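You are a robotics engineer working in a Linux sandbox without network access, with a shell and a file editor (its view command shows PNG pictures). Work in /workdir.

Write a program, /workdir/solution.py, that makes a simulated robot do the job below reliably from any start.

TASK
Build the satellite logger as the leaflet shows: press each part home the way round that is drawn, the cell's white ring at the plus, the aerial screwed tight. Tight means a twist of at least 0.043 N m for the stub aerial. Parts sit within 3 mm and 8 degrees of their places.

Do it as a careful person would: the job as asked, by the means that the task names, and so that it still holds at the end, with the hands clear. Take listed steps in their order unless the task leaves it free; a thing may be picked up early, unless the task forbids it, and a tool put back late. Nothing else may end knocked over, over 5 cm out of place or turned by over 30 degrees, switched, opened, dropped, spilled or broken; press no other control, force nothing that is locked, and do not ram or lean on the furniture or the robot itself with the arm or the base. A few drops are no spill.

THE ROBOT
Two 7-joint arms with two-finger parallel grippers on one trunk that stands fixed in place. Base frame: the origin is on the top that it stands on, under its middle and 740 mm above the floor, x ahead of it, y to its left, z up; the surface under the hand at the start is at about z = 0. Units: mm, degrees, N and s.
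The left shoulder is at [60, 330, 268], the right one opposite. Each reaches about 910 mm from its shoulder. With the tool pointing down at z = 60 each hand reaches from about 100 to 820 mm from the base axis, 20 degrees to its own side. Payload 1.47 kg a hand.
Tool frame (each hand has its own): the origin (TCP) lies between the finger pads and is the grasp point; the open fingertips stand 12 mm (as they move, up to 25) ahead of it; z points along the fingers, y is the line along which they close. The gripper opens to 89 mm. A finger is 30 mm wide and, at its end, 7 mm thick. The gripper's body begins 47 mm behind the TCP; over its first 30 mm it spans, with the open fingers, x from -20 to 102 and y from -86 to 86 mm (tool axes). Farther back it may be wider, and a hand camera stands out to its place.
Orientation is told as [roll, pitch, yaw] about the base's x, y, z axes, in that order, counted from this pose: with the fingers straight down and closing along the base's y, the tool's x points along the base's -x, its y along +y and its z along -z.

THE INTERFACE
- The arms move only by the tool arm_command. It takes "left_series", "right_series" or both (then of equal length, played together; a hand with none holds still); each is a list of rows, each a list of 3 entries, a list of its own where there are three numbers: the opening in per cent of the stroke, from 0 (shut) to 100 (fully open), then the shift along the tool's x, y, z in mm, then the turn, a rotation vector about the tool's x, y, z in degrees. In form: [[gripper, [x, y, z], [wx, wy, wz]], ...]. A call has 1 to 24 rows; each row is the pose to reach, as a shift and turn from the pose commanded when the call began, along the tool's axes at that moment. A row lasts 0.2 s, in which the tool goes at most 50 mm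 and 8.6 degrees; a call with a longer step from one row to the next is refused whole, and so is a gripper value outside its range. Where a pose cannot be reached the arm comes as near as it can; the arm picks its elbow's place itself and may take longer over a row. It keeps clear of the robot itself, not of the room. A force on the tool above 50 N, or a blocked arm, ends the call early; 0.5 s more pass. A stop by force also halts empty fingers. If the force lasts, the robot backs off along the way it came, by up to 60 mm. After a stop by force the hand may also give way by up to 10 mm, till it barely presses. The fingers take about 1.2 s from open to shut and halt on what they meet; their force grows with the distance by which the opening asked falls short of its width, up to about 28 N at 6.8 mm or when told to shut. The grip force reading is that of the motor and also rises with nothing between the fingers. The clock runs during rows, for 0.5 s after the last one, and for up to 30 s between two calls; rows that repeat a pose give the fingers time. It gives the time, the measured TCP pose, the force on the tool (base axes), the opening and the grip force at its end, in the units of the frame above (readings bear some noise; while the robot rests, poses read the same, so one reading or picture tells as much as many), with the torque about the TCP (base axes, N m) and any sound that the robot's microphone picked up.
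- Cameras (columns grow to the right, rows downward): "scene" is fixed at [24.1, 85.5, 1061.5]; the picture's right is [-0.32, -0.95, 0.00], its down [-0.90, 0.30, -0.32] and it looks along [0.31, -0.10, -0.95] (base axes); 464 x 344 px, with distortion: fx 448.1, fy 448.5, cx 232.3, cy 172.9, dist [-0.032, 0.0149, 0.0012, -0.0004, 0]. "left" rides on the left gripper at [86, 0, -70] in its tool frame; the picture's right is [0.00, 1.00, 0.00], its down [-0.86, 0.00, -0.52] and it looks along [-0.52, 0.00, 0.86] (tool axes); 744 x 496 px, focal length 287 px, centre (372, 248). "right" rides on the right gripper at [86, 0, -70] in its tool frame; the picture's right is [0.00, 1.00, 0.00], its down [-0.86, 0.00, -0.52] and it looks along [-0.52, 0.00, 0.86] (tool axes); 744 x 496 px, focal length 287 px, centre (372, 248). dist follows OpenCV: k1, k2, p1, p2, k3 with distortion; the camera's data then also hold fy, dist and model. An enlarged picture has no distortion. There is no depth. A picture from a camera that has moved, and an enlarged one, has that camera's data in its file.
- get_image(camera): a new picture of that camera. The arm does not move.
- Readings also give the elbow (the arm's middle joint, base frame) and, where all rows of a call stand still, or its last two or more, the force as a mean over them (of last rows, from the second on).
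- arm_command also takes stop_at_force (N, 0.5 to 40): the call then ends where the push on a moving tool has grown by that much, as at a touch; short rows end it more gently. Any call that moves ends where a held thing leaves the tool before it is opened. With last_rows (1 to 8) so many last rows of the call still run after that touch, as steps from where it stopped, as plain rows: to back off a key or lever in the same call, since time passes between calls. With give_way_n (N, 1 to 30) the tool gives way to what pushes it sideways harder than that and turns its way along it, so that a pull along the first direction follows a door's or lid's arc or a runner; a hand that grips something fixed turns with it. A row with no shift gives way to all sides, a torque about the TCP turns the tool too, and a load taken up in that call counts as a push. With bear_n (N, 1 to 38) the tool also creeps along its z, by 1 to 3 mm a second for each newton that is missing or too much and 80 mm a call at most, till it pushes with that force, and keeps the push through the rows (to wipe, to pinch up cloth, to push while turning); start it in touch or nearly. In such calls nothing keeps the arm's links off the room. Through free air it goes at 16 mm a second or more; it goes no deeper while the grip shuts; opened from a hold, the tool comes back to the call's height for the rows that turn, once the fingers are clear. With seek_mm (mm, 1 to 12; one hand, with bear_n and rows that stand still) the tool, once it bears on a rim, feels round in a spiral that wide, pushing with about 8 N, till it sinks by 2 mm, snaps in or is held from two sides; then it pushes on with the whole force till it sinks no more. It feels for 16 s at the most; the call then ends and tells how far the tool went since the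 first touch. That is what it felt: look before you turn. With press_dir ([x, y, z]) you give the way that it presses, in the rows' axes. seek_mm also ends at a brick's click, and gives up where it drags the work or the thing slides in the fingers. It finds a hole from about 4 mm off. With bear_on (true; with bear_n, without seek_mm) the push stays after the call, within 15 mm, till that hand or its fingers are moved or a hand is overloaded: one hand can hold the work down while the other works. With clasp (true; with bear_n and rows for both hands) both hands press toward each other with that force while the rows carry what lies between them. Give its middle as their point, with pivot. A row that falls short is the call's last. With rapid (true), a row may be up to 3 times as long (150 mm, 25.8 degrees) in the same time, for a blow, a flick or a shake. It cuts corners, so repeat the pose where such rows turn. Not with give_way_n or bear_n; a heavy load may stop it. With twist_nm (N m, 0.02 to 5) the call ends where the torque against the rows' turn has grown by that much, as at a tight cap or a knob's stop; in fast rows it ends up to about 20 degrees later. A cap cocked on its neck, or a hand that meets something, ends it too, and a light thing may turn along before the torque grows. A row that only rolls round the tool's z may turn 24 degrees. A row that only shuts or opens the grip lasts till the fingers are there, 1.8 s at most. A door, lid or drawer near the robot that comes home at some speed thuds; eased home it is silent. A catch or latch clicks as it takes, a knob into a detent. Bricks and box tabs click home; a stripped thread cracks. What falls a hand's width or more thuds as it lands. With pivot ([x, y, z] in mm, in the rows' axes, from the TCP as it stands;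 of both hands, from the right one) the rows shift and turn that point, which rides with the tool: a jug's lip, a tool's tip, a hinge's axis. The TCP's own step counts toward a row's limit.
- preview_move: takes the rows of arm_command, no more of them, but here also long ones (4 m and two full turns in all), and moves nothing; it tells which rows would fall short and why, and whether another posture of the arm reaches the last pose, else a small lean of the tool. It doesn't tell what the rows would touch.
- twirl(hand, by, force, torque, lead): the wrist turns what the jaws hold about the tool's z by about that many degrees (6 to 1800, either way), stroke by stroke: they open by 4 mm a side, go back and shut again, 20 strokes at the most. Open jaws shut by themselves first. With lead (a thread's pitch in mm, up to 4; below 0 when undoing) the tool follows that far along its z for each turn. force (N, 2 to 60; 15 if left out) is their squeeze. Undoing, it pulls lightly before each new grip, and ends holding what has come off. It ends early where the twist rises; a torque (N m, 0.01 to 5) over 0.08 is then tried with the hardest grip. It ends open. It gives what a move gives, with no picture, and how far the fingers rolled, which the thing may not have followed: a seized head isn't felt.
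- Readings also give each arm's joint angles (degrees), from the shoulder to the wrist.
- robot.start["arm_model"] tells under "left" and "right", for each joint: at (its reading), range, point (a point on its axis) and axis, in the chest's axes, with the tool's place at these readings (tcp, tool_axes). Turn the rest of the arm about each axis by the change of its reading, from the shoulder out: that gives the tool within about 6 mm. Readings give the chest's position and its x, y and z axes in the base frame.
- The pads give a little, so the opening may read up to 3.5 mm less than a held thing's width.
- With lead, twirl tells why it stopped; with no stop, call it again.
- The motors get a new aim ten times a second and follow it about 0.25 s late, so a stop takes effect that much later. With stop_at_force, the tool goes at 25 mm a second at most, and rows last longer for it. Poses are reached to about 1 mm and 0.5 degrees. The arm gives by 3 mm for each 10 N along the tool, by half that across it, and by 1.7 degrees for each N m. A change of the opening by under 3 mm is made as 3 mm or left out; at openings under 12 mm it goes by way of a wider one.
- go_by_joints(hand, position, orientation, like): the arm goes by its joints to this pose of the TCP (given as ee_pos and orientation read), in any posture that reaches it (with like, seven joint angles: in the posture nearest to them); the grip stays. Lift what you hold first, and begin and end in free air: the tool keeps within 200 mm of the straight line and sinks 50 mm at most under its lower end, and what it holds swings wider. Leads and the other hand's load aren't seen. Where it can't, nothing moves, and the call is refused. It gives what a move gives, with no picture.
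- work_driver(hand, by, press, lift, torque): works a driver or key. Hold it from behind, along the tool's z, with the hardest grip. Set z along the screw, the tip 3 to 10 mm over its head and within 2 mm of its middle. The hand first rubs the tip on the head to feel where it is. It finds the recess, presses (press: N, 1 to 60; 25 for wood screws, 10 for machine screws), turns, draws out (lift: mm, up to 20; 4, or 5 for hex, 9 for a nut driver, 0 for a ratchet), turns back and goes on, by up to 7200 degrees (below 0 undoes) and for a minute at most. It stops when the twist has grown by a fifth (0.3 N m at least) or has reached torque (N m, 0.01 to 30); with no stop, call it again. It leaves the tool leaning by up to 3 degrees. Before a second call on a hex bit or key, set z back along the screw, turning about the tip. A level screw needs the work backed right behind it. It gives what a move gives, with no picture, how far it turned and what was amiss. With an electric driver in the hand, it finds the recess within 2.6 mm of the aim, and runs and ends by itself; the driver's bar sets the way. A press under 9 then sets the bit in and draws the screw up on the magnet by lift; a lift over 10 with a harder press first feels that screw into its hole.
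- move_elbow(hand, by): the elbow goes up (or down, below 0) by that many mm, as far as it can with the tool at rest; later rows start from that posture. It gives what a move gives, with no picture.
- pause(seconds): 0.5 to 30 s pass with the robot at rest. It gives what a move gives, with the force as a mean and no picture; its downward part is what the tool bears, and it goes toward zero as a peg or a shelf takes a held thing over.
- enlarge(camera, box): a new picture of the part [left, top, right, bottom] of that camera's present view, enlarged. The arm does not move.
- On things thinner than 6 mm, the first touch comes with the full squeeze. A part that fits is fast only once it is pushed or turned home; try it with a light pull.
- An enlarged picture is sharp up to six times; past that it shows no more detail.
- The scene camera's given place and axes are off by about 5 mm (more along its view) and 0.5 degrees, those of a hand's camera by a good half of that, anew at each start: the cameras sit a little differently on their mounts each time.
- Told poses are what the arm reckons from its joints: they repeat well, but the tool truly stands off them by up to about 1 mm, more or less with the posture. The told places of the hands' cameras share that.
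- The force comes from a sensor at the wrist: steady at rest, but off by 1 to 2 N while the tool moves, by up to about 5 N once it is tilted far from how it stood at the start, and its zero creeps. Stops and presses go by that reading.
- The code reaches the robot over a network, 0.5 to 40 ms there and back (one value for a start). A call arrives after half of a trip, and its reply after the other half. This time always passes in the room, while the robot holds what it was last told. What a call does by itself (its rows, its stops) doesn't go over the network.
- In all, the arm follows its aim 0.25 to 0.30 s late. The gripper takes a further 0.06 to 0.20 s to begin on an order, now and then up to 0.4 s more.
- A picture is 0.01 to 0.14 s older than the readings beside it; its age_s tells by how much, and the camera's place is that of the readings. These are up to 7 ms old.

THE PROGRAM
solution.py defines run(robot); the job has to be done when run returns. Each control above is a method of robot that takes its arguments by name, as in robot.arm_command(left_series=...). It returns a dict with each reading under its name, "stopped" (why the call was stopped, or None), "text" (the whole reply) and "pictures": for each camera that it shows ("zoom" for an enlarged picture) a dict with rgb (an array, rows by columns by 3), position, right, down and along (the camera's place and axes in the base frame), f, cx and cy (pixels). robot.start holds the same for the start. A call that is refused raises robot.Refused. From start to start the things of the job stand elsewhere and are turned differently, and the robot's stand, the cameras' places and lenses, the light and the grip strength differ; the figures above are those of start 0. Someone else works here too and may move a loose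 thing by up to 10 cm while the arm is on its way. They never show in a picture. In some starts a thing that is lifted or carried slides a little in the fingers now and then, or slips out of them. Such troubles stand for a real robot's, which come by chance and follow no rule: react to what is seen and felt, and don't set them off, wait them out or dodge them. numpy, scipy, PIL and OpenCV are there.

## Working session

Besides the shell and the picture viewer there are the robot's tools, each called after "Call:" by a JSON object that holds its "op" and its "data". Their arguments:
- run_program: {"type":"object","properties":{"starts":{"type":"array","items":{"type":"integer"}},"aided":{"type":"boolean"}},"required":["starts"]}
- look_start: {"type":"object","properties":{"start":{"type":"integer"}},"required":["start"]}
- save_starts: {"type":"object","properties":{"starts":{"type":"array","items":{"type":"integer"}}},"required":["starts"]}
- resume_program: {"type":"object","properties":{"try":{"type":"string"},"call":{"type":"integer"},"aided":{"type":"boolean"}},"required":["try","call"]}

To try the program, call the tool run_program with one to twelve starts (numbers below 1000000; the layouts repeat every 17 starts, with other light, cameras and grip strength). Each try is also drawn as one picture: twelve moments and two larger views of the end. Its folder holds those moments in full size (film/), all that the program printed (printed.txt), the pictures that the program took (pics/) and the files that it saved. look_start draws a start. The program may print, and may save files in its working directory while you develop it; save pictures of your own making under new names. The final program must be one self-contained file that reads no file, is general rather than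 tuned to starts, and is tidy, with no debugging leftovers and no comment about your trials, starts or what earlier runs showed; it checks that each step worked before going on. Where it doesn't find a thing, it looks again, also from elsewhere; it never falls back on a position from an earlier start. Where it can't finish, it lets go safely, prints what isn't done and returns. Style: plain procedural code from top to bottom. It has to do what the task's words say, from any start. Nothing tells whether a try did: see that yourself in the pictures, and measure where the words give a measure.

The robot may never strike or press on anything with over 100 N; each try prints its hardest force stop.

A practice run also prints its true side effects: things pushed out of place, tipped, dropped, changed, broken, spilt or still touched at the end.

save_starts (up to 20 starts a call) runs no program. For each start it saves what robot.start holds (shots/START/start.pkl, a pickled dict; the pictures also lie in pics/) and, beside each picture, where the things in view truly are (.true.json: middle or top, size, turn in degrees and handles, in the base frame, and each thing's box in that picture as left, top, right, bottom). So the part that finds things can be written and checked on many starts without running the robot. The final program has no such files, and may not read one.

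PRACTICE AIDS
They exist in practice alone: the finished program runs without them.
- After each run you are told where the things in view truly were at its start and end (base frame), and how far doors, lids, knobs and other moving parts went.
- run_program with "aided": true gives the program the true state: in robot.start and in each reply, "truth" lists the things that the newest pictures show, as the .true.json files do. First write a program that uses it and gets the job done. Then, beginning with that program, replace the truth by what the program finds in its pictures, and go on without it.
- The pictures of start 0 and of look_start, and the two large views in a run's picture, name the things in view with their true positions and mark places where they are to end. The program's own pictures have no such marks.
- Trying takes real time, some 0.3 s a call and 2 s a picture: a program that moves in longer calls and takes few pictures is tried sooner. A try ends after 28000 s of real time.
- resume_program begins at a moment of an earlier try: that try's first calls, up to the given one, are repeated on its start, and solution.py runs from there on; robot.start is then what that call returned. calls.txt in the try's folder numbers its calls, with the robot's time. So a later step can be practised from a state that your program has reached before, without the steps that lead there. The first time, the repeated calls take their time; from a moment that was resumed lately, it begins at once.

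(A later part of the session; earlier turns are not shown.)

```bash
cd /workdir && cat dev/models.py dev/world.py
```

```text
# ---------------------------------------------------------------- the kit

MAT_SIZE = (280, 780)
MAT_TOP = 8.0
BOARD_TOP = 31.5
SOCKET_TOP = 9.1
# module: its place on the carrier, the size of its circuit board and the size of its socket
MODULES = {"receiver": (-30, 23, 28, 34, 23.8, 9.4), "controller": (-82, 25, 21, 52, 9.4, 44.2),
           "radio": (66, 7, 22, 32, 9.4, 26.4), "sensor": (20, 13, 17.8, 22, 16.2, 9.4),
           "display": (-22, -39, 35.3, 33.4, 28.9, 9.4), "memory": (-82, -43, 24, 30, 21.3, 9.4),
           "charger": (82, -45, 19.7, 24.3, 18.7, 9.4), "encoder": (32, -41, 22, 30, 9.4, 21.3)}


def carrier_solids():
    solids = [box("navy", 0, 0, 250, 158, -1.6, -0.03, "olive")]
    for x, y, width, depth, socket_width, socket_depth in MODULES.values():
        width, depth = np.ceil([width, depth]) + 1.7
        solids.append(box("white", x, y, socket_width, socket_depth, 0, SOCKET_TOP))
        for s in (-0.5, 0.5):
            solids += [box("silk", x + s * width, y, 0.7, depth, -0.03, 0.03), box("silk", x, y + s * depth, width, 0.7, -0.03, 0.03)]
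    solids += [box("green", x, 65, 19.5, 12.7, 0, SOCKET_TOP) for x in (-112, -66)]
    solids += [box("gold", 104, 21, 9.8, 9.8, 0, 7), rod("gold", 104, 21, 6.4, 7, 13.5), box("grey", 42, 59, 72.6, 25, 0, 2.5)]
    for s in (-1, 1):
        solids.append(box("grey", 42 + 35.4 * s, 59, 1.8, 25, 2.5, 19))
        solids += [box("grey", 42 + 26.2 * s, 59 + y, 16.6, 1.5, 2.5, 14.7) for y in (-11.7, 11.7)]
    return solids


def module_solids(name, colour, fittings, thickness=1.6):
    _, _, width, depth, socket_width, socket_depth = MODULES[name]
    return [box(colour, 0, 0, width, depth, 0, thickness, "olive"),
            box("black", 0, 0, socket_width - 4.2, socket_depth - 4.2, -8.3, 0)] + fittings


def part_solids():
    return {
        "terminal": [box("green", 0, 0, 16.9, 12.8, 0, 12.9), box("green", 0, 0, 15.1, 8, -7.5, 0),
                     *[rod("metal", x, 1.55, 3.9, 12.9, 13) for x in (-5.1, 0, 5.1)],
                     *[box("black", x, -6.45, 3.3, 0.1, 2.6, 7.4) for x in (-5.1, 0, 5.1)]],
        "cell": [rod("purple", 0, 0, 18.4, -32.2, 24.5), rod("cream", 0, 0, 18.4, 24.5, 31.8)],
        "receiver": module_solids("receiver", "cream", [
            box("black", 0, 2, 22, 22, 1.6, 4, "mirror"), box("cream", 0, 2, 18, 18, 4, 8, "black")]),
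        "controller": module_solids("controller", "teal", [
            box("metal", 0, 24.1, 8.2, 6.7, 1.1, 4), rod("black", 0, -1.7, 7, 1.1, 2)], 1.1),
        "radio": module_solids("radio", "red", [box("metal", 0, 4.5, 16, 18, 1.6, 4.5, "red")]),
        "sensor": module_solids("sensor", "brown", [
            box("gold", 7.6, 5.2, 2.4, 10, 1.6, 1.7), box("gold", -7.6, -4.6, 2.4, 10, 1.6, 1.7),
            box("gold", 3.2, 7.7, 3.4, 3.4, 1.6, 1.7), box("gold", -3.4, 9.3, 3, 1.5, 1.6, 1.7),
            box("gold", -3, -4.3, 1.5, 3, 1.6, 1.7)]),
        "display": module_solids("display", "blue", [
            box("glass", 0, -0.6, 34.2, 23.5, 0.9, 2.7), box("olive", 0.3, -14, 12.5, 3.4, 0.9, 1.5)], 0.9),
        "memory": module_solids("memory", "purple", [
            box("metal", 0, 5, 15, 15, 1.6, 3.6, "purple"), box("black", 0, -7, 6, 3.5, 1.6, 2.8),
            box("black", 0, 13.7, 11, 2.4, 1.6, 2.8)]),
        "charger": module_solids("charger", "teal", [
            box("metal", 0, -9.2, 6.6, 5.7, 1.6, 4.2), box("black", 4.3, 4.7, 3.6, 5, 1.6, 3)]),
        "encoder": module_solids("encoder", "yellow", [
            box("metal", 0, 0, 12, 13, 1.6, 7.6), rod("metal", 0, 0, 9.5, 7.6, 11), rod("metal", 0, 0, 6, 11, 23),
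            box("black", 0, 10.5, 13, 4.8, 1.6, 5.5)]),
        "knob": [rod("mirror", 0, 0, 15.5, 0, 15.9), rod("black", 0, 0, 13.6, 15.9, 16)],
        "aerial": [rod("gold", 0, 0, 12.4, 0, 9.2), rod("black", 0, 0, 12.2, 9.2, 28), rod("black", 0, 0, 12, 27, 52.5, taper=0.66)]}


def gripper_solids(opening):
    """The pads, the backs of the fingers, and then the rest of the hand, in the tool's frame."""
    tip, gap = fingertip(opening), opening / 2
    return ([box("black", 0, s * (gap + 3.5), 31, 7, tip - 39, tip) for s in (-1, 1)]
            + [box("black", 0, s * (gap + 10), 16, 6, tip - 39, tip - 6) for s in (-1, 1)]
            + [box("black", 0, s * (gap + 19), 32, 30, -60, tip - 35) for s in (-1, 1)]
            + [box("black", 4, 0, 54, max(110, opening + 104), -82, -36), box("black", -8, 0, 104, 110, -150, -80),
               box("black", 92, 0, 40, 34, -110, -78), box("black", 94, 0, 22, 34, -78, -64)])


def fingertip(opening):
    """How far the fingertips stand ahead of the TCP."""
    return np.sqrt(55 ** 2 - (opening / 2 - 8.9) ** 2) - 29.4


MAT = build([box("mat", 0, 0, *MAT_SIZE, 0, MAT_TOP)], 5)
CARRIER = build(carrier_solids(), 1.2)
CARRIER_ROUGH = build([solid for solid in carrier_solids() if solid.colour != "silk"], 2.5)
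CARRIER_FOOT = build([box("black", 0, 0, 266, 172, -BOARD_TOP, -8)], 20)


def make_part(name, solids, held_by=0):
    """A part's model; it is gripped by one of its solids."""
    part = build(solids, 0.7)
    part.name, part.rough, part.grip, part.round = name, build(solids, 1.2), solids[held_by], solids[0].sides > 4
    part.size = np.ptp(part.hull, axis=0).max()
    part.middle = np.average([solid.middle for solid in solids], axis=0, weights=[solid.half.prod() for solid in solids])
    return part


PARTS = {name: make_part(name, solids, int(name == "aerial")) for name, solids in part_solids().items()}
CUP = build([rod("black", 0, 0, 26.3, 0, 7.3)], 5)
AERIAL_IN_CUP = make_part("aerial", PARTS["aerial"].solids + CUP.solids)
# The leaflet's steps: the part, its seat on the carrier, and how far it goes in from its first touch.
STEPS = ([("terminal", frame([x, 65, 9.8]), 7) for x in (-112, -66)]
         + [("cell", frame([42, 59, 12], turn("y", 90)), 10)]
         + [(name, frame([*MODULES[name][:2], 10.6]), 6.8) for name in MODULES]
         + [("knob", frame([*MODULES["encoder"][:2], 23]), 10), ("aerial", frame([104, 21, 7]), 6.5)])


# ---------------------------------------------------------------- the workplace as height maps of 1 mm cells

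CORNER = np.array([-250, -950])
CELLS = (1050, 1900)
GRID = np.dstack([*(np.indices(CELLS) + CORNER[:, None, None]), np.zeros(CELLS)]).astype(np.float32)


def cells(points):
    index = (points[..., :2] - CORNER + 0.5).astype(int)
    return index[..., 0].clip(0, CELLS[0] - 1), index[..., 1].clip(0, CELLS[1] - 1)


def window(place, radius):
    """The cells of a square round a place."""
    low, high = cells(np.asarray(place) - radius), cells(np.asarray(place) + radius)
    return np.s_[low[0]:high[0], low[1]:high[1]]


def grown(image, radius):
    return cv2.dilate(image, cv2.getStructuringElement(cv2.MORPH_ELLIPSE, (2 * radius + 1,) * 2))


def filled(shape, pixels):
    """Mask of the convex outline round some array positions (column, row)."""
    outline = cv2.convexHull(np.round(pixels.clip(-9999, 9999) * 16).astype(np.int32))
    return cv2.fillConvexPoly(np.zeros(shape, np.uint8), outline, 1, shift=4)


def footprint(points, margin):
    """A window of cells, and the mask in it of the outline round the points."""
    area = window(points.mean(0), np.ptp(points[:, :2], axis=0).max() + margin)
    mask = filled(GRID[area].shape[:2], (points - GRID[area][0, 0])[:, 1::-1])
    return area, grown(mask, margin) > 0


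def stamp(heights, model, T, margin=0):
    for solid in model.solids:
        corners = apply(T, np.vstack(corners_of(solid)))
        area, mask = footprint(corners, margin)
        heights[area] = np.maximum(heights[area], mask * corners[:, 2].max())


def map_fixed_things():
    """Heights of the mat, the leaflet, the walls, the shelf, the robot's feet and the carrier with what sits on it."""
    ahead, aside, _ = np.moveaxis(apply(np.linalg.inv(W.mat), GRID), -1, 0)
    W.floor = MAT_TOP * (within_mat(W.mat, GRID) > 0)
    behind, along, _ = np.moveaxis(apply(np.linalg.inv(W.leaflet), GRID), -1, 0)
    heights = np.maximum(W.floor, (behind * 1.37).clip(0, 265) * (np.abs(along) < 235))
    heights[(aside < -670) | (ahead > 390) | ((aside > 565) & (ahead > 45))] = 700
    for x, y, radius, height in ROBOT_FEET:
        heights = np.maximum(heights, height * (np.hypot(GRID[..., 0] - x, GRID[..., 1] - y) < radius))
    W.fixed = heights.astype(np.float32)
    if W.carrier is not None:
        stamp(W.fixed, CARRIER_FOOT, W.carrier, 1)
        for part, T in [(CARRIER, np.eye(4))] + W.seated:
            stamp(W.fixed, part, W.carrier @ T)


ROBOT_FEET = [(60, 330, 66, 16), (60, 330, 50, 200), (60, -330, 66, 16), (60, -330, 50, 200), (0, 0, 60, 700)]


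def from_above(view, image, area, height):
    """What an image of the view shows on a level plane, cell by cell; 0 where it shows nothing."""
    camera = np.array([[view.f, 0, view.centre[0]], [0, view.f, view.centre[1]], [0, 0, 1]]) @ view.pose[:3, :3].T
    homography = camera @ np.c_[[0, 1, 0], [1, 0, 0], GRID[area][0, 0] + height * UP - view.pose[:3, 3]]
    return cv2.warpPerspective(image, homography, GRID[area].shape[1::-1], flags=cv2.INTER_LINEAR | cv2.WARP_INVERSE_MAP)


def silhouette(model, T, view, margin):
    """Mask of the model in the view, grown by a margin (mm)."""
    mask = np.zeros(view.rgb.shape[:2], np.uint8)
    for solid in model.solids:
        mask |= filled(mask.shape, project(view, apply(T, np.vstack(corners_of(solid))))[0])
    return grown(mask, int(margin * view.f / max(project(view, T[:3, 3])[1], 50))) > 0


def map_loose_things(views, area, levels, ignored=()):
    """Heights of what stands about: space is taken where no view sees the floor through it."""
    images = []
    for view in views:
        image = np.where(likeness(view, "floor") > 0, -50, 1).astype(np.float32)
        for model, T in view.blockers + [(CARRIER_ROUGH, W.carrier), (CARRIER_FOOT, W.carrier), *ignored]:
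            image[silhouette(model, T, view, 1.5)] = 0
        images.append(image)
    taken = np.ones(GRID[area].shape[:2], np.uint8)
    heights = np.zeros(taken.shape, np.float32)
    for level, following in zip(levels, levels[1:]):
        votes = sum(from_above(view, image, area, level) for view, image in zip(views, images))
        solid = cv2.morphologyEx((votes > 1.5).astype(np.uint8), cv2.MORPH_OPEN, np.ones((3, 3)))
        solid &= grown(taken, int(following - level)) | (level <= 2 * MAT_TOP)
        heights[solid > 0], taken = following, solid
    W.loose[area] = heights * (W.fixed[area] <= MAT_TOP)
```

```bash
cd /workdir && cat dev/mot.py dev/plan.py
```

```text
# ---------------------------------------------------------------- room for the hand and the arm

CRUISE = 130.0
AROUND = np.array([[0, 0, -1]] + [[np.cos(a), np.sin(a), -0.3] for a in np.arange(8) * np.pi / 4])


class Trouble(Exception):
    """A step went wrong in a way that a new attempt may mend."""


class Lost(Exception):
    """The job cannot be finished."""


@cache
def gripper(opening):
    """A model of the fingers, with points on their tips and all over the hand."""
    solids = gripper_solids(opening)
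    fingers, body = build(solids[:6], 50), build(solids[4:], 8)
    near = build(solids[:4], 2.5).edges[:, :3]
    fingers.tips = near[near[:, 2] > fingertip(opening) - 12]
    fingers.points = np.vstack([near, body.edges[:, :3], body.faces[:, :3]])
    return fingers


def crowding(points):
    """Cost of where each set of points lies: infinite in fixed things, high in loose ones."""
    index = cells(points)
    room = (points[..., 2] - W.fixed[index]).min(-1)
    sunk = (W.loose[index] - points[..., 2]).clip(0, 8)
    return np.where(room < 0.6, np.inf, np.exp(-room.clip(0) / 0.8)) + 0.08 * sunk.max(-1) + 0.006 * sunk.sum(-1)


def limbs(hand, q):
    """The middles of balls that cover the arm from the elbow to the hand, and from its foot to the elbow."""
    T, _, places = forward(hand, q)
    return (np.vstack([np.linspace(places[3], places[4], 5), np.linspace(places[6], apply(T, [0, 0, -110]), 3)]),
            np.vstack([np.linspace(places[0] * [1, 1, 0], places[0], 8), np.linspace(places[0], places[2], 6)]), T)


def other(hand):
    return HANDS[hand == "left"]


def arm_cost(hand, q):
    """Cost of the arm's nearness to the other one; infinite where it touches that, itself or a fixed thing."""
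    outer, inner, T = limbs(hand, q)
    others_outer, others_inner, _ = W.parked[other(hand)]
    points, inner = outer[:, None] + 60 * AROUND, np.vstack([inner, others_inner])
    apart = min(cdist(np.vstack([outer, T[:3, 3]]), others_outer).min() - 190, cdist(outer, others_inner).min() - 110)
    room = (cdist(apply(T, gripper(40).points[::5]), inner) - np.where(inner[:, 2] > 200, 95, 55)).min()
    if min(apart, room) < 0 or (points[..., 2] < W.fixed[cells(points)]).any():
        return np.inf
    return 3 * np.exp(-apart / 30) + np.exp(-room / 15)


def strain(hand, T):
    """Cost of the arm's posture at a tool pose; infinite where it is out of reach or touches something."""
    q = posture(hand, T)
    if q is None:
        return np.inf
    ranges = np.array(W.robot.start["arm_model"][hand]["range"])
    margins = np.r_[q - ranges[:, 0], ranges[:, 1] - q, q[3] - 25, abs(q[5]) - 5]
    if margins.min() < 4:
        return np.inf
    cost = np.exp(-margins / 7).sum() + (q[4] / 170) ** 2 + (max(q[1], 0) / 70) ** 2
    return cost + arm_cost(hand, q) + likeness_cost(T, W.barred[hand], 60, 120)


def likeness_cost(T, poses, reach, lever):
    """Cost of being near poses that have failed; a turn counts by the way that it makes at the lever's end."""
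    return sum(3 * np.exp(-np.linalg.norm(step_between(T, pose) * np.repeat([1, lever], 3)) / reach) for pose in poses)


# ---------------------------------------------------------------- moving

def command(hand, steps, **options):
    rows = [[W.opening[hand] / 0.888, list(step[:3]), list(np.degrees(step[3:]))] for step in steps]
    return call("arm_command", **{hand + "_series": rows}, **options)


def keep_still(hand, rows=2, **options):
    return command(hand, np.zeros((rows, 6)), **options)


def move(hand, T, stride=40.0, **options):
    """Go straight to a tool pose; tells why it stopped, if it did."""
    step = step_between(tool(hand), T)
    count = int(max(np.linalg.norm(step[:3]) / stride, np.degrees(np.linalg.norm(step[3:])) / 7)) + 1
    stopped = command(hand, np.linspace(0, step, count + 1)[1:25], **options)["stopped"]
    return stopped or (move(hand, T, stride, **options) if count > 24 else None)


def shift(hand, by, **options):
    return move(hand, shifted(tool(hand), by), **options)


def settle(hand, T):
    """Go to a tool pose and work off what friction in the joints leaves over."""
    stopped = move(hand, T)
    for _ in range(4):
        error = step_between(tool(hand), T)
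        if stopped or np.linalg.norm(error * [1, 1, 1, 30, 30, 30]) < 0.4:
            break
        stopped = command(hand, [0.6 * error])["stopped"]
    if stopped or np.linalg.norm(tool(hand)[:3, 3] - T[:3, 3]) > 2.5:
        raise Trouble("the hand did not get to its place")


def open_to(hand, opening):
    W.opening[hand] = min(opening, 88.8)
    keep_still(hand)


def width(hand):
    return W.readings[hand + "_width"]


def holds(hand):
    return W.opening[hand] == 0 and width(hand) > 4


def force(hand):
    return np.array(W.readings[hand + "_wrist_force"], float)


def raised(T, height):
    return shifted(T, max(0, height - T[2, 3]) * UP)


def sweep_is_clear(hand, first, last):
    """Whether the hand, with what it may hold, and the arm stay clear on the way between two postures."""
    for q in np.linspace(first, last, int(np.abs(last - first).max() / 6) + 3)[1:-1]:
        points = apply(forward(hand, q)[0], gripper(round(W.opening[hand] or 30)).points) - 25 * UP
        index = cells(points)
        if (points[:, 2] < np.maximum(W.fixed[index], W.loose[index].clip(45))).any() or arm_cost(hand, q) == np.inf:
            return False
    return True


def swing(hand, first, last):
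    """Go by the joints from one posture to another, in halves where the way is long; tells why it stopped."""
    if np.abs(last - first).max() < 110:
        T = forward(hand, last)[0]
        angles = Rotation.from_matrix(T[:3, :3] @ DOWN).as_euler("xyz", degrees=True)
        try:
            return call("go_by_joints", hand=hand, position=list(T[:3, 3]), orientation=list(angles), like=list(last))["stopped"]
        except W.robot.Refused:
            if np.abs(last - first).max() < 20:
                return "refused"
    return swing(hand, first, (first + last) / 2) or swing(hand, (first + last) / 2, last)


def travel(hand, T):
    """Rise, swing over to above a tool pose by the joints, and come down on it."""
    if hand != W.active:
        park(W.active)
        W.active = hand
    W.barred[hand].append(T)
    here, middle = tool(hand), pointing_down([380, 250 * SIDE[hand], 300], 180)
    routes = [[raised(here, height), raised(T, height)] for height in (CRUISE, 170, 220, 280, 350)]
    routes += [[raised(here, height), middle, raised(T, height)] for height in (200, 280, 350)]
    for route in routes:
        postures = [inverse(hand, route[0], joints(hand))] + [posture(hand, pose) for pose in route[1:]]
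        if all(q is not None for q in postures) and all(sweep_is_clear(hand, a, b) for a, b in zip(postures, postures[1:])):
            break
    else:
        raise Trouble("no clear way for the arm")
    stopped = route[0][2, 3] > here[2, 3] + 5 and move(hand, route[0])
    for first, last in zip(postures, postures[1:]):
        stopped = stopped or swing(hand, first, last)
    if stopped or (route[-1][2, 3] > T[2, 3] + 1 and move(hand, T, stop_at_force=10)):
        raise Trouble("stopped on the way")
    W.barred[hand].pop()


def parking_pose(hand):
    return pointing_down([250, 520 if hand == "left" else max(W.mat[1, 3], 0) - 520, 500], 90 * SIDE[hand])


def park(hand):
    travel(hand, parking_pose(hand))


# ---------------------------------------------------------------- choosing a grasp

ASIDE, DEPTH = (values.ravel() for values in np.meshgrid(np.arange(-15, 16, 1.5), np.arange(-6, 13, 0.75)))
FLIP = frame(rotation=turn("z", 180))


def best_grasp(part, axis, lean, P, cost_at_goal):
    """The best grasp, in the part's frame, that closes along its x or y axis and leans about that axis."""
    solid, closing = part.grip, np.eye(3)[axis]
    ahead = Rotation.from_rotvec(lean * closing, degrees=True).apply(-UP)
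    R, size = np.c_[np.cross(closing, ahead), closing, ahead], 2 * solid.half[axis]
    spots = np.array([solid.half * (a * (not part.round) * np.eye(3)[1 - axis] + b * UP)
                      for a in np.linspace(-1, 1, 11) for b in np.linspace(-1, 1, 11)])
    local = spots @ R
    cover = ((15.5 - np.abs(local[:, 0] - ASIDE[:, None])) / 3).clip(0, 1) * ((DEPTH[:, None] - local[:, 2]) / 4).clip(0, 1)
    share = cover.mean(1) + 1e-9
    off_centre = cover @ (local[:, 0] + (solid.middle - part.middle) @ R[:, 0]) / len(spots) / share
    origins = solid.middle + np.outer(ASIDE, R[:, 0]) + np.outer(DEPTH - fingertip(size), ahead)
    cost = np.where(share < 0.15, np.inf, -np.log(share)) + (off_centre / 12) ** 2 + (ASIDE / 25) ** 2 + 0.005 * DEPTH
    cost += cost_at_goal(origins[:, None] + gripper(round(size - 2)).tips @ R.T)
    options = []
    for play in (5, 9):
        back = (fingertip(size) - fingertip(size + play)) * ahead
        total = cost + crowding(apply(P, (origins + back)[:, None] + gripper(round(size + play)).tips @ R.T)) + 1.5 / play
        options.append(SimpleNamespace(cost=total.min(), pose=frame(origins[total.argmin()], R), size=size, opening=size + play))
    return min(options, key=lambda option: option.cost)


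def hand_cost(T, opening):
    """Cost of the hand at a pose and on its last stretch towards it."""
    points = gripper(round(opening)).points
    return crowding(apply(T, points + [[[0, 0, 0]], [[0, 0, -22]]])).max() + (angle_between(T[:3, 2], -UP) / 60) ** 2


def rests(part, axis):
    """The angles about its x or y axis at which the part rests on a level top."""
    outline = part.hull[:, [1 - axis, 2]] - part.middle[[1 - axis, 2]]
    outline = outline[ConvexHull(outline).vertices]
    angles = []
    for a, b in zip(outline, np.roll(outline, -1, axis=0)):
        along = unit(b - a)
        if min(-a @ along, b @ along) > 0.14 * abs(a @ [along[1], -along[0]]):
            angles.append(np.degrees(np.arctan2(along[1], along[0])) * (1 if axis else -1))
    return angles


def standing(part, R, place):
    """Pose of the part, turned by R, on the floor at a place."""
    return frame(np.r_[place[:2] - (R @ part.middle)[:2], place[2] - (part.hull @ R[2]).min()], R)


def twins(part, P):
    """The poses in which the part looks the same as in P, as far as they matter for a grasp."""
    if not part.round:
        return [P]
    if abs(P[2, 2]) > 0.9:
        return [P @ frame(rotation=turn("z", yaw)) for yaw in range(0, 180, 30)]
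    level = unit(np.cross(UP, P[:3, 2]))
    return [frame(P[:3, 3], np.c_[np.cross(level, P[:3, 2]), level, P[:3, 2]])]


def reaches(P, grasp):
    """Both ways round and with both hands: the cost, the hand and the grasp's pose in the part's frame."""
    for G in (grasp.pose, grasp.pose @ FLIP):
        cost = grasp.cost + hand_cost(P @ G, grasp.opening) + likeness_cost(P @ G, W.failed, 8, 20)
        for hand in HANDS if cost < np.inf else ():
            total = cost + strain(hand, P @ G) + 0.15 * (hand != W.active)
            if total < np.inf:
                yield total, hand, G


def seat_cost(part, hand, T, size):
    """Cost of the hand's pose at the seat; to screw, the wrist needs room to both sides."""
    cost = hand_cost(T, size + 5) + strain(hand, T)
    if part.name == "aerial" and cost < np.inf:
        cost += (posture(hand, T)[6] / 30) ** 2
    return cost


def direct_plans(part, P, seat):
    """Ways to take the part so that it goes into its seat with the fingers pointing down."""
    lean = np.degrees(np.arctan2(seat[2, 0], seat[2, 2]))
    for start in twins(part, P):
        for axis in (1,) if part.round else (0, 1):
            grasp = best_grasp(part, axis, lean, start, lambda points: crowding(apply(seat, points)))
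            goals = twins(part, seat) + [T @ FLIP for T in twins(part, seat)] if part.round and lean == 0 else [seat]
            for cost, hand, G in reaches(start, grasp):
                ends = [seat_cost(part, hand, goal @ G, grasp.size) for goal in goals]
                yield SimpleNamespace(cost=cost + min(ends), hand=hand, start=start, grasp=G, size=grasp.size,
                                      opening=grasp.opening, goal=goals[np.argmin(ends)], direct=True)


def free_places(near):
    """Some bare, level places, the nearest to a point first."""
    edges = grown(W.floor.astype(np.uint8), 1) > W.floor
    bare = (np.maximum(W.fixed, W.loose) <= W.floor) & ~edges & (GRID[..., 0] > 130) & (within_mat(W.mat, GRID) > -120)
    room = cv2.distanceTransform(bare.astype(np.uint8), cv2.DIST_L2, 5)
    merit = np.where(room > 22, room.clip(0, 42) + W.floor - np.linalg.norm(GRID - near, axis=-1) / 25, -np.inf)
    places = []
    while merit.max() > -np.inf and len(places) < 10:
        best = np.unravel_index(merit.argmax(), CELLS)
        places.append(GRID[best] + W.floor[best] * UP)
        merit[window(places[-1], 70)] = -np.inf
    return places


def turnings(part, start, seat):
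    """Ways to take the part and hold it over a bare top in a pose of rest that is no farther from upright."""
    tilt = angle_between(start[2, :3], seat[2, :3])
    for axis in (1,) if part.round else (0, 1):
        for angle in rests(part, axis) if abs(start[2, axis]) < 0.4 else ():
            rest = standing(part, turn("xy"[axis], angle), np.zeros(3))
            left = angle_between(rest[2, :3], seat[2, :3])
            for lean in range(-180, 180, 5 if left < tilt - 20 else 15) if left < tilt + 15 else ():
                slants = [angle_between(T[2, :3], turn("xy"[axis], lean) @ UP) for T in (start, rest)]
                if max(slants) < 66 and sum(slants) < 120:
                    grasp = best_grasp(part, axis, lean, start, lambda points: level_cost(apply(rest, points)))
                    for cost, hand, G in reaches(start, grasp):
                        cost += level_cost(apply(rest @ G, gripper(round(grasp.size + 5)).points)) + (slants[1] / 60) ** 2
                        yield SimpleNamespace(cost=cost + 2 + left / 18, hand=hand, start=start, grasp=G, size=grasp.size,
                                              opening=grasp.opening, goal=rest, direct=False)


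def awkwardness(hand, P, seat):
    """Cost of coming at a part that lies tilted from half way between above and its own top."""
    top = P[:3, :3] @ seat[2, :3]
    if top[2] > 0.95:
        return 0
    closing = unit(np.cross(UP, top + 1e-6))
    ahead = Rotation.from_rotvec(40 * closing, degrees=True).apply(-UP)
    T = frame(P[:3, 3] - 35 * ahead, np.c_[np.cross(closing, ahead), closing, ahead])
    return min(3, *(strain(hand, T @ G) + hand_cost(T @ G, 35) for G in (np.eye(4), FLIP)))


def staged_plans(part, P, seat):
    """Ways to take the part and set it down in the open, where a hand that can reach its seat takes it anew."""
    takes = [take for start in twins(part, P) for take in turnings(part, start, seat) if take.cost < np.inf]
    able = [hand for hand in HANDS if min(strain(hand, pointing_down(seat[:3, 3], yaw)) for yaw in (90, 270)) < 1.5]
    places = [place for place in free_places((P[:3, 3] + seat[:3, 3]) / 2)
              if any(260 < np.hypot(*(place[:2] - [60, 330 * SIDE[hand]])) < 600 for hand in able or HANDS)]
    for take in sorted(takes, key=lambda take: take.cost)[:4]:
        for rank, place in enumerate(places[:4]):
            for goal in (frame(place, turn("z", yaw)) @ take.goal for yaw in range(0, 360, 30)):
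                cost = take.cost + 0.1 * rank + crowding(apply(goal @ take.grasp, gripper(round(take.size + 5)).points))
                if cost < take.cost + 3:
                    cost += strain(take.hand, goal @ take.grasp) + awkwardness(take.hand, goal, seat)
                    yield SimpleNamespace(**{**vars(take), "cost": cost, "goal": goal})


def level_cost(points):
    """Cost of each set of points above a bare top at height zero."""
    room = points[..., 2].min(-1)
    return np.where(room < 0.8, np.inf, np.exp(-room.clip(0) / 0.8))


def choose_plan(part, P, seat):
    plans = list(direct_plans(part, P, seat))
    if min([plan.cost for plan in plans], default=np.inf) > 2.8:
        plans += staged_plans(part, P, seat)
    plans = [plan for plan in plans if plan.cost < np.inf]
    if not plans:
        raise Trouble("no way to grip it")
    return min(plans, key=lambda plan: plan.cost)
```

```bash
cd /workdir && cat dev/eye.py dev/find.py
```

```text
# ---------------------------------------------------------------- looking

CAMERA = frame([86, 0, -70], np.array([[0, -0.8562, -0.5166], [1, 0, 0], [0, -0.5166, 0.8562]]))
FOCAL, PICTURE = 287.3, np.array([744, 496])


def take_picture(hand, point=None, radius=None):
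    """A picture of the hand's camera, enlarged round a point if one is given, with the hand's pose and fingers."""
    if point is None:
        picture = call("get_image", camera=hand)["pictures"][hand]
    else:
        local = apply(np.linalg.inv(tool(hand) @ CAMERA @ W.correction[hand]), point)
        half = np.clip(radius * FOCAL / local[2], 42, 248) * np.array([1.5, 1])
        low = np.clip(PICTURE / 2 + FOCAL * local[:2] / local[2] - half, 0, PICTURE - 2 * half)
        picture = call("enlarge", camera=hand, box=np.r_[low, low + 2 * half].astype(int).tolist())["pictures"]["zoom"]
    return dict(picture, hand=hand, fingers=(gripper(round(width(hand))), tool(hand)))


def view_of(picture):
    hand = picture["hand"]
    return make_view(picture, W.correction[hand], W.gain[hand], W.mat, [picture["fingers"]])


def look(hand, point, radius):
    return view_of(take_picture(hand, point, radius))


def viewpoint(point, yaw, offset):
    """Tool pose, fingers down, that puts a point at an offset from the camera along the tool's axes."""
    R = turn("z", yaw) @ DOWN
    return frame(point - R @ (CAMERA[:3, 3] + offset), R)


def view_cost(hand, T, point):
    """Cost of a viewpoint: the arm's strain, and what stands in the hand's way or in the line of sight."""
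    sight = np.linspace(point + 10 * UP, apply(T, CAMERA[:3, 3]), 40)
    index = cells(sight)
    hiding = (W.fixed[index] > sight[:, 2]) | (W.loose[index] > sight[:, 2].clip(point[2] + 55))
    cost = 3 * hiding.any() + 3 * hand_cost(shifted(T, -15 * UP), 89)
    return cost + strain(hand, T) if cost < np.inf else cost


def look_closely(point, radius):
    """Three enlarged views of a place from different sides; each time from other sides than the last."""
    options, best = [], (np.inf,)
    for hand, yaw, height, ahead, aside in product(HANDS, range(0, 360, 30), (200, 260, 330), (0, -0.25), (0, -0.35, 0.35, -0.6, 0.6)):
        offsets = height * (np.array([[-0.09, -0.4, 1], [-0.47, 0, 1], [-0.09, 0.4, 1]]) + [ahead, aside, 0])
        repeats = sum(np.linalg.norm(point - earlier) < 25 and abs((yaw - side + 180) % 360 - 180) < 70 for earlier, side in W.looks)
        turning = angle_between(tool(hand)[:3, 0], -turn("z", yaw)[:, 0]) / 900 + 0.3 * (hand != W.active)
        options.append((height / 150 - 2 * ahead + 1.5 * abs(aside) + 0.6 * repeats + turning, hand, yaw, offsets))
    for cost, hand, yaw, offsets in sorted(options, key=lambda option: option[0]):
        poses = [viewpoint(point, yaw, offset) for offset in offsets]
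        for T in poses:
            cost += view_cost(hand, T, point) / 3 if cost < best[0] else 0
        if cost < best[0]:
            best = cost, hand, yaw, poses
    if best[0] == np.inf:
        raise Trouble("no hand can look at it")
    _, hand, yaw, poses = best
    W.looks.append((point, yaw))
    open_to(hand, 89)
    views = []
    for T in poses:
        travel(hand, T)
        views.append(look(hand, point, radius))
    return views


# ---------------------------------------------------------------- the workplace

def find_mat():
    """The mat's rough pose, from the scene camera."""
    picture = call("get_image", camera="scene")["pictures"]["scene"]
    view = make_view(picture, gain=white_balance([picture["rgb"]]))
    return search(MAT, [view], np.array([330.0, 0, 0]), [turn("z", yaw) for yaw in range(-16, 17, 2)], (0,), 5, 260)[0][1]


def survey_pictures():
    """Pictures of the whole table, each half by the hand on its side; each time from other places than the last."""
    pictures, height, offset = [], (240, 275, 215)[W.surveys % 3], (0, 45, -45)[W.surveys % 3]
    for hand in (W.active, other(W.active)):
        if not holds(hand):
            open_to(hand, 89)
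        for ahead, aside in ((400, 120), (400, 370), (270, 370), (250, 120)):
            place = [ahead + abs(offset) / 2, W.mat[1, 3] + SIDE[hand] * aside + offset, height]
            poses = [pointing_down(place, yaw) for yaw in (180, 150, 210, 120, 240)]
            for T in [T for T in poses if strain(hand, T) + hand_cost(T, 89) < 3][:1]:
                travel(hand, T)
                pictures.append(take_picture(hand))
    W.surveys += 1
    return pictures


def nearest_views(views, point, count):
    """The views that see a point from nearest by, past the fingers."""
    able = [view for view in views if inside(view, project(view, point)[0], 15) and not blocked(view, point[None], view.blockers)[0]]
    return sorted(able, key=lambda view: np.linalg.norm(view.pose[:3, 3] - point))[:count]


def find_carrier(views):
    """The carrier's rough pose; once it is known, it is taken to have turned by less than a right angle since."""
    middle = shifted(W.mat, (BOARD_TOP - 1.6) * UP)[:3, 3]
    turns = [R for R in (turn("z", yaw) for yaw in range(0, 360, 5)) if W.carrier is None or R[:, 0] @ W.carrier[:3, 0] > 0]
    views = nearest_views(views, middle, 3)
    score, T = search(CARRIER_ROUGH, views, middle, turns, (0,), 3, 190)[0]
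    if score < 6000:
        raise Trouble("the carrier board is not in sight")
    return polish(CARRIER_ROUGH, T, views, (2, 2, 0, 0, 0, 2))


def align_print(view, T, reach):
    """The carrier's pose shifted, by up to reach (mm), so that its white print lies on the view's bright lines."""
    grey, scale = view.rgb.astype(np.float32).mean(2), view.f / project(view, T[:3, 3])[1]
    lines = cv2.GaussianBlur((grey - cv2.GaussianBlur(grey, (0, 0), 2 * scale)).clip(0, 40), (0, 0), 0.7 * scale)
    marks = CARRIER.faces[(CARRIER.colours[CARRIER.faces[:, 7].astype(int)] == "silk") & (CARRIER.faces[:, 5] > 0), :3]
    across = np.arange(-reach, reach + 1.0)
    shifts = np.array(np.meshgrid(across, across, across[1::2] * 0.7)).reshape(3, -1).T
    pixels = project(view, apply(T, marks) + shifts[:, None])[0]
    return shifted(T, shifts[(sample(lines, pixels) * inside(view, pixels)).sum(1).argmax()])


def calibrate(hand):
    """Correct the place of a hand's camera, and the carrier's pose, from three views of the carrier."""
    middle, views = W.carrier[:3, 3], []
    for yaw in (90, 180, 270):
        travel(hand, viewpoint(middle, bearing(hand, middle) + SIDE[hand] * yaw, [-55, 0, 205]))
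        views.append(look(hand, middle, 120))
    seen = [align_print(view, W.carrier, 10) for view in views]

    def errors(values):
        correction, carrier = nudge(np.eye(4), values[:6]), nudge(W.carrier, values[6:])
        gaps = [step_between(carrier, view.told @ correction @ np.linalg.inv(view.pose) @ T) for view, T in zip(views, seen)]
        return np.r_[np.ravel(gaps * np.array([4, 4, 4, 400, 400, 400])), values[:6] / [2.5, 2.5, 6, 0.005, 0.005, 0.005],
                     (carrier[2, 3] - BOARD_TOP) / 0.3, carrier[2, :2] / 0.003]

    for reaches in ((2, 2, 1.5, 1, 1, 0.6), (1.5, 1, 1, 0.6)):
        seen, shares = zip(*(refine(CARRIER, T, [view], reaches, (5, 5, 5, 2, 2, 2)) for view, T in zip(views, seen)))
        values = least_squares(errors, np.zeros(12), loss="cauchy", f_scale=2).x
        correction, carrier = nudge(np.eye(4), values[:6]), nudge(W.carrier, values[6:])
        seen = [view.pose @ np.linalg.inv(view.told @ correction) @ carrier for view in views]
    if np.median(shares) < 0.45:
        raise Trouble("the carrier board does not show clearly")
    W.correction[hand], W.carrier = correction, carrier
    W.calibrated.append(hand)


def sight_carrier(view, blockers):
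    """The carrier's pose as one view shows it, or None if it is not about where it was; notes where it stands."""
    blockers = blockers + [(part, W.carrier @ seat) for part, seat in W.seated]
    T, share = max((refine(CARRIER, start, [view], (2, 2, 1.5, 1, 0.6, 0.6), (2, 2, 0.7, 0.1, 0.1, 1), blockers=blockers)
                    for start in (W.carrier, align_print(view, W.carrier, 8))), key=lambda result: result[1])
    log('carrier', sb(W.carrier, T), share)
    if share < 0.42:
        return None
    W.carrier = frame([*T[:2, 3], W.carrier[2, 3]], turn("z", np.degrees(np.arctan2(T[1, 0], T[0, 0]))))
    return T


def find_leaflet(views):
    """The pose of the middle of the leaflet's foot, by the nearest long, dark line behind the mat."""
    area = window(apply(W.mat, [180, 0, 0]), 380)
    lines = 0
    for view in views:
        grey = view.rgb.astype(np.float32).mean(2)
        lines += from_above(view, (cv2.GaussianBlur(grey, (0, 0), 2) - cv2.GaussianBlur(grey, (0, 0), 0.7)).clip(-6, 6), area, 0)
    trials = np.array(list(product(range(152, 205), range(-120, 121, 20), np.arange(-4, 4.1, 0.5))))
    poses = [W.mat @ frame([ahead, aside, 0], turn("z", yaw)) for ahead, aside, yaw in trials]
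    spots = np.array([apply(T, np.outer(np.arange(-205, 206, 5), [0, 1, 0])) for T in poses]) - GRID[area][0, 0]
    strengths = sample(lines, spots[..., 1::-1]).mean(1)
    return poses[np.argmax(strengths / strengths.max() - 0.02 * trials[:, 0])]


def survey():
    """Look over the table and map it anew; the first time, also calibrate the cameras."""
    pictures = survey_pictures()
    if W.carrier is None:
        W.gain = {hand: white_balance([picture["rgb"] for picture in pictures if picture["hand"] == hand]) for hand in HANDS}
    seen = find_carrier([view_of(picture) for picture in pictures])
    if W.carrier is None or np.linalg.norm(step_between(W.carrier, seen) * [1, 1, 0, 0, 0, 120]) > 7:
        W.carrier = seen
    map_fixed_things()
    for hand in (W.active, other(W.active)):
        if hand not in W.calibrated:
            calibrate(hand)
    views = [view_of(picture) for picture in pictures]
    W.mat = refine(MAT, W.mat, views, (16, 12, 8, 5, 3, 2), (30, 30, 0.01, 0.01, 0.01, 5), blockers=[(CARRIER_FOOT, W.carrier)])[0]
    W.views, W.taken = [view_of(picture) for picture in pictures], []
    W.leaflet = find_leaflet(W.views)
    map_fixed_things()
    map_loose_things(W.views, window(W.mat[:3, 3], 620), np.r_[4:40:4, 40:170:10])
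    log('survey', W.mat[:3, 3], W.carrier[:3, 3], W.leaflet[:3, 3])


# ---------------------------------------------------------------- finding the parts

def cue(part, view, area):
    """Map of how much the view stands out in the part's colours; for the knob, of its dark top in a bright ring."""
    contrast = ((cv2.absdiff(view.balanced, cv2.medianBlur(view.balanced, 55)).max(-1) - np.float32(15)) / 25).clip(0, 1)
    colours = set(part.colours) - {"black", "glass", "olive", "metal", "gold"} or {"black"}
    found = from_above(view, contrast * np.max([likeness(view, colour) for colour in colours], axis=0).clip(0.25), area, 14)
    if part.name == "knob":
        grey = np.where(W.floor[area] > 0, *(from_above(view, view.rgb[..., 1].astype(np.float32), area, z + 16) for z in (MAT_TOP, 0)))
        ring = cv2.circle(np.zeros((15, 15), np.uint8), (7, 7), 7, 1)
        found += grown((cv2.erode(grown(grey, 1), ring) - grown(grey, 3)).clip(0, 30), 4) / 10
    return found


def spots(part):
    """The places on the table where the wide views show most cues of the part, each with its merit, the best first."""
    area, total, weight = window(W.mat[:3, 3], 620), 0, 1e-9
    for view in W.views:
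        seen = from_above(view, 1 - silhouette(*view.blockers[0], view, 3).astype(np.float32), area, 14) > 0.99
        nearness = seen * (400 / np.linalg.norm(GRID[area] - view.pose[:3, 3], axis=-1)) ** 8
        total, weight = total + nearness * cue(part, view, area), weight + nearness
    merit = cv2.GaussianBlur((total / weight * (W.fixed[area] <= MAT_TOP) * (weight > 1e-2)).astype(np.float32), (0, 0), 5)
    peaks = (merit == grown(merit, 12)) & (merit > 0.05) & (GRID[area][..., 0] > 0)
    return sorted(zip(GRID[area][peaks] + W.floor[area][peaks][:, None] * UP, merit[peaks]), key=lambda spot: -spot[1])


def rotations(part, step):
    """Orientations in which a part may lie, about step degrees apart."""
    slants = np.arange(0, 181, 1.5 * step)
    tilts = [turn("y", slant) for slant in slants]
    if not part.round:
        tilts += [turn(axis, sign * slant) for axis, sign in (("y", -1), ("x", 1), ("x", -1)) for slant in slants[1:-1]]
    return [turn("z", yaw) @ R for R in tilts for yaw in range(0, 1 if part.round and abs(R[2, 2]) > 0.99 else 360, step)]


def forms(part, step):
    """The models that the part may show as, each with its orientations."""
    return [(part, rotations(part, step))] + [(AERIAL_IN_CUP, [np.eye(3)])] * (part.name == "aerial")


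def colour_share(model, T, views):
    """How much (-1 to 1) of what the views should show of the model has its colours."""
    area = np.mean([sum(areas.sum() for _, _, areas in visible_faces(model, T, view)) for view in views])
    return agreement(model, [T], views)[0] / max(area, 1)


def sightings(part):
    """The places where the wide views show something like the part, the likeliest first."""
    found = []
    for place, merit in [spot for spot in spots(part) if not emptied(spot[0])][:14]:
        views = nearest_views(W.views, place + 10 * UP, 3)
        for model, turns in forms(part, 30) if len(views) > 1 else ():
            T = search(model.rough, views, place, turns, (0, 6), 2, min(0.7 * part.size, 26))[0][1]
            T, share = refine(model.rough, polish(model.rough, T, views, (2, 2, 2, 10, 10, 10), 4), views, (3, 2.5, 2), (2, 2, 2, 6, 6, 6))
            found.append((share + (colour_share(model.rough, T, views) + merit) / 4, apply(T, part.middle)))
    places = []
    for _, place in sorted(found, key=lambda entry: -entry[0]):
        if not emptied(place) and all(np.linalg.norm(place - earlier) > 15 for earlier in places):
            places.append(place)
    return places


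def emptied(place):
    """Whether a part has been taken from the place since the wide views were made."""
    return any(np.linalg.norm((place - middle)[:2]) < 14 for middle in W.taken)


def difference(part, A, B):
    """How far (mm) the part's corners lie apart in two poses, at the most; a round part is taken by its axis."""
    points = np.outer(part.hull[:, 2], UP) if part.round else part.hull
    return np.linalg.norm(apply(A, points) - apply(B, points), axis=1).max()


def fit(part, views, place):
    """The pose of the part near a place on the floor that explains the views best, and the share of its edges that they show."""
    results = []
    for model, turns in forms(part, 15):
        picks = []
        for _, T in search(model.rough, views, place, turns, (0, 5, 10), 1.6, min(0.6 * part.size, 26)):
            if len(picks) < 8 and all(difference(part, T, pick) > 9 for pick in picks):
                picks.append(T)
        for T in picks:
            T = polish(model.rough, T, views, (1.5, 1.5, 2, 8, 8, 6))
            for reaches in ((2, 2, 1.5, 1.2), (1.2, 1, 0.7, 0.6)):
                T, share = refine(model, T, views, reaches, (2, 2, 2, 6, 6, 6))
            results.append((share + colour_share(model, T, views) / 2, T, share))
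    return max(results, key=lambda result: result[0])[1:]


def inspect(part, place):
    """Look closely at a place and map it; the part's pose if it lies there."""
    ground = np.r_[place[:2], W.floor[cells(place)]]
    views = look_closely(ground + 10 * UP, 50)
    P, share = fit(part, views, ground)
    log('inspect', part.name, place, apply(P, part.middle), 'share', share, colour_share(part, P, views), 'tilt', angle_between(P[:3, 2], UP))
    if share < 0.53 or share + colour_share(part, P, views) / 2 < 0.68:
        return None
    map_loose_things(views, window(ground, 45), np.arange(2, 70, 2), [(part, P)])
    W.taken.append(apply(P, part.middle))
    return P


def find(part, last_seen):
    """The part's pose. Where it is not at the place expected, the table is looked over again."""
    for attempt in range(4):
        if attempt:
            survey()
        for place in sightings(part)[:1 + attempt] if attempt or last_seen is None else [last_seen]:
            P = inspect(part, place)
            if P is not None:
                return P
    raise Lost("it is nowhere to be seen")
```

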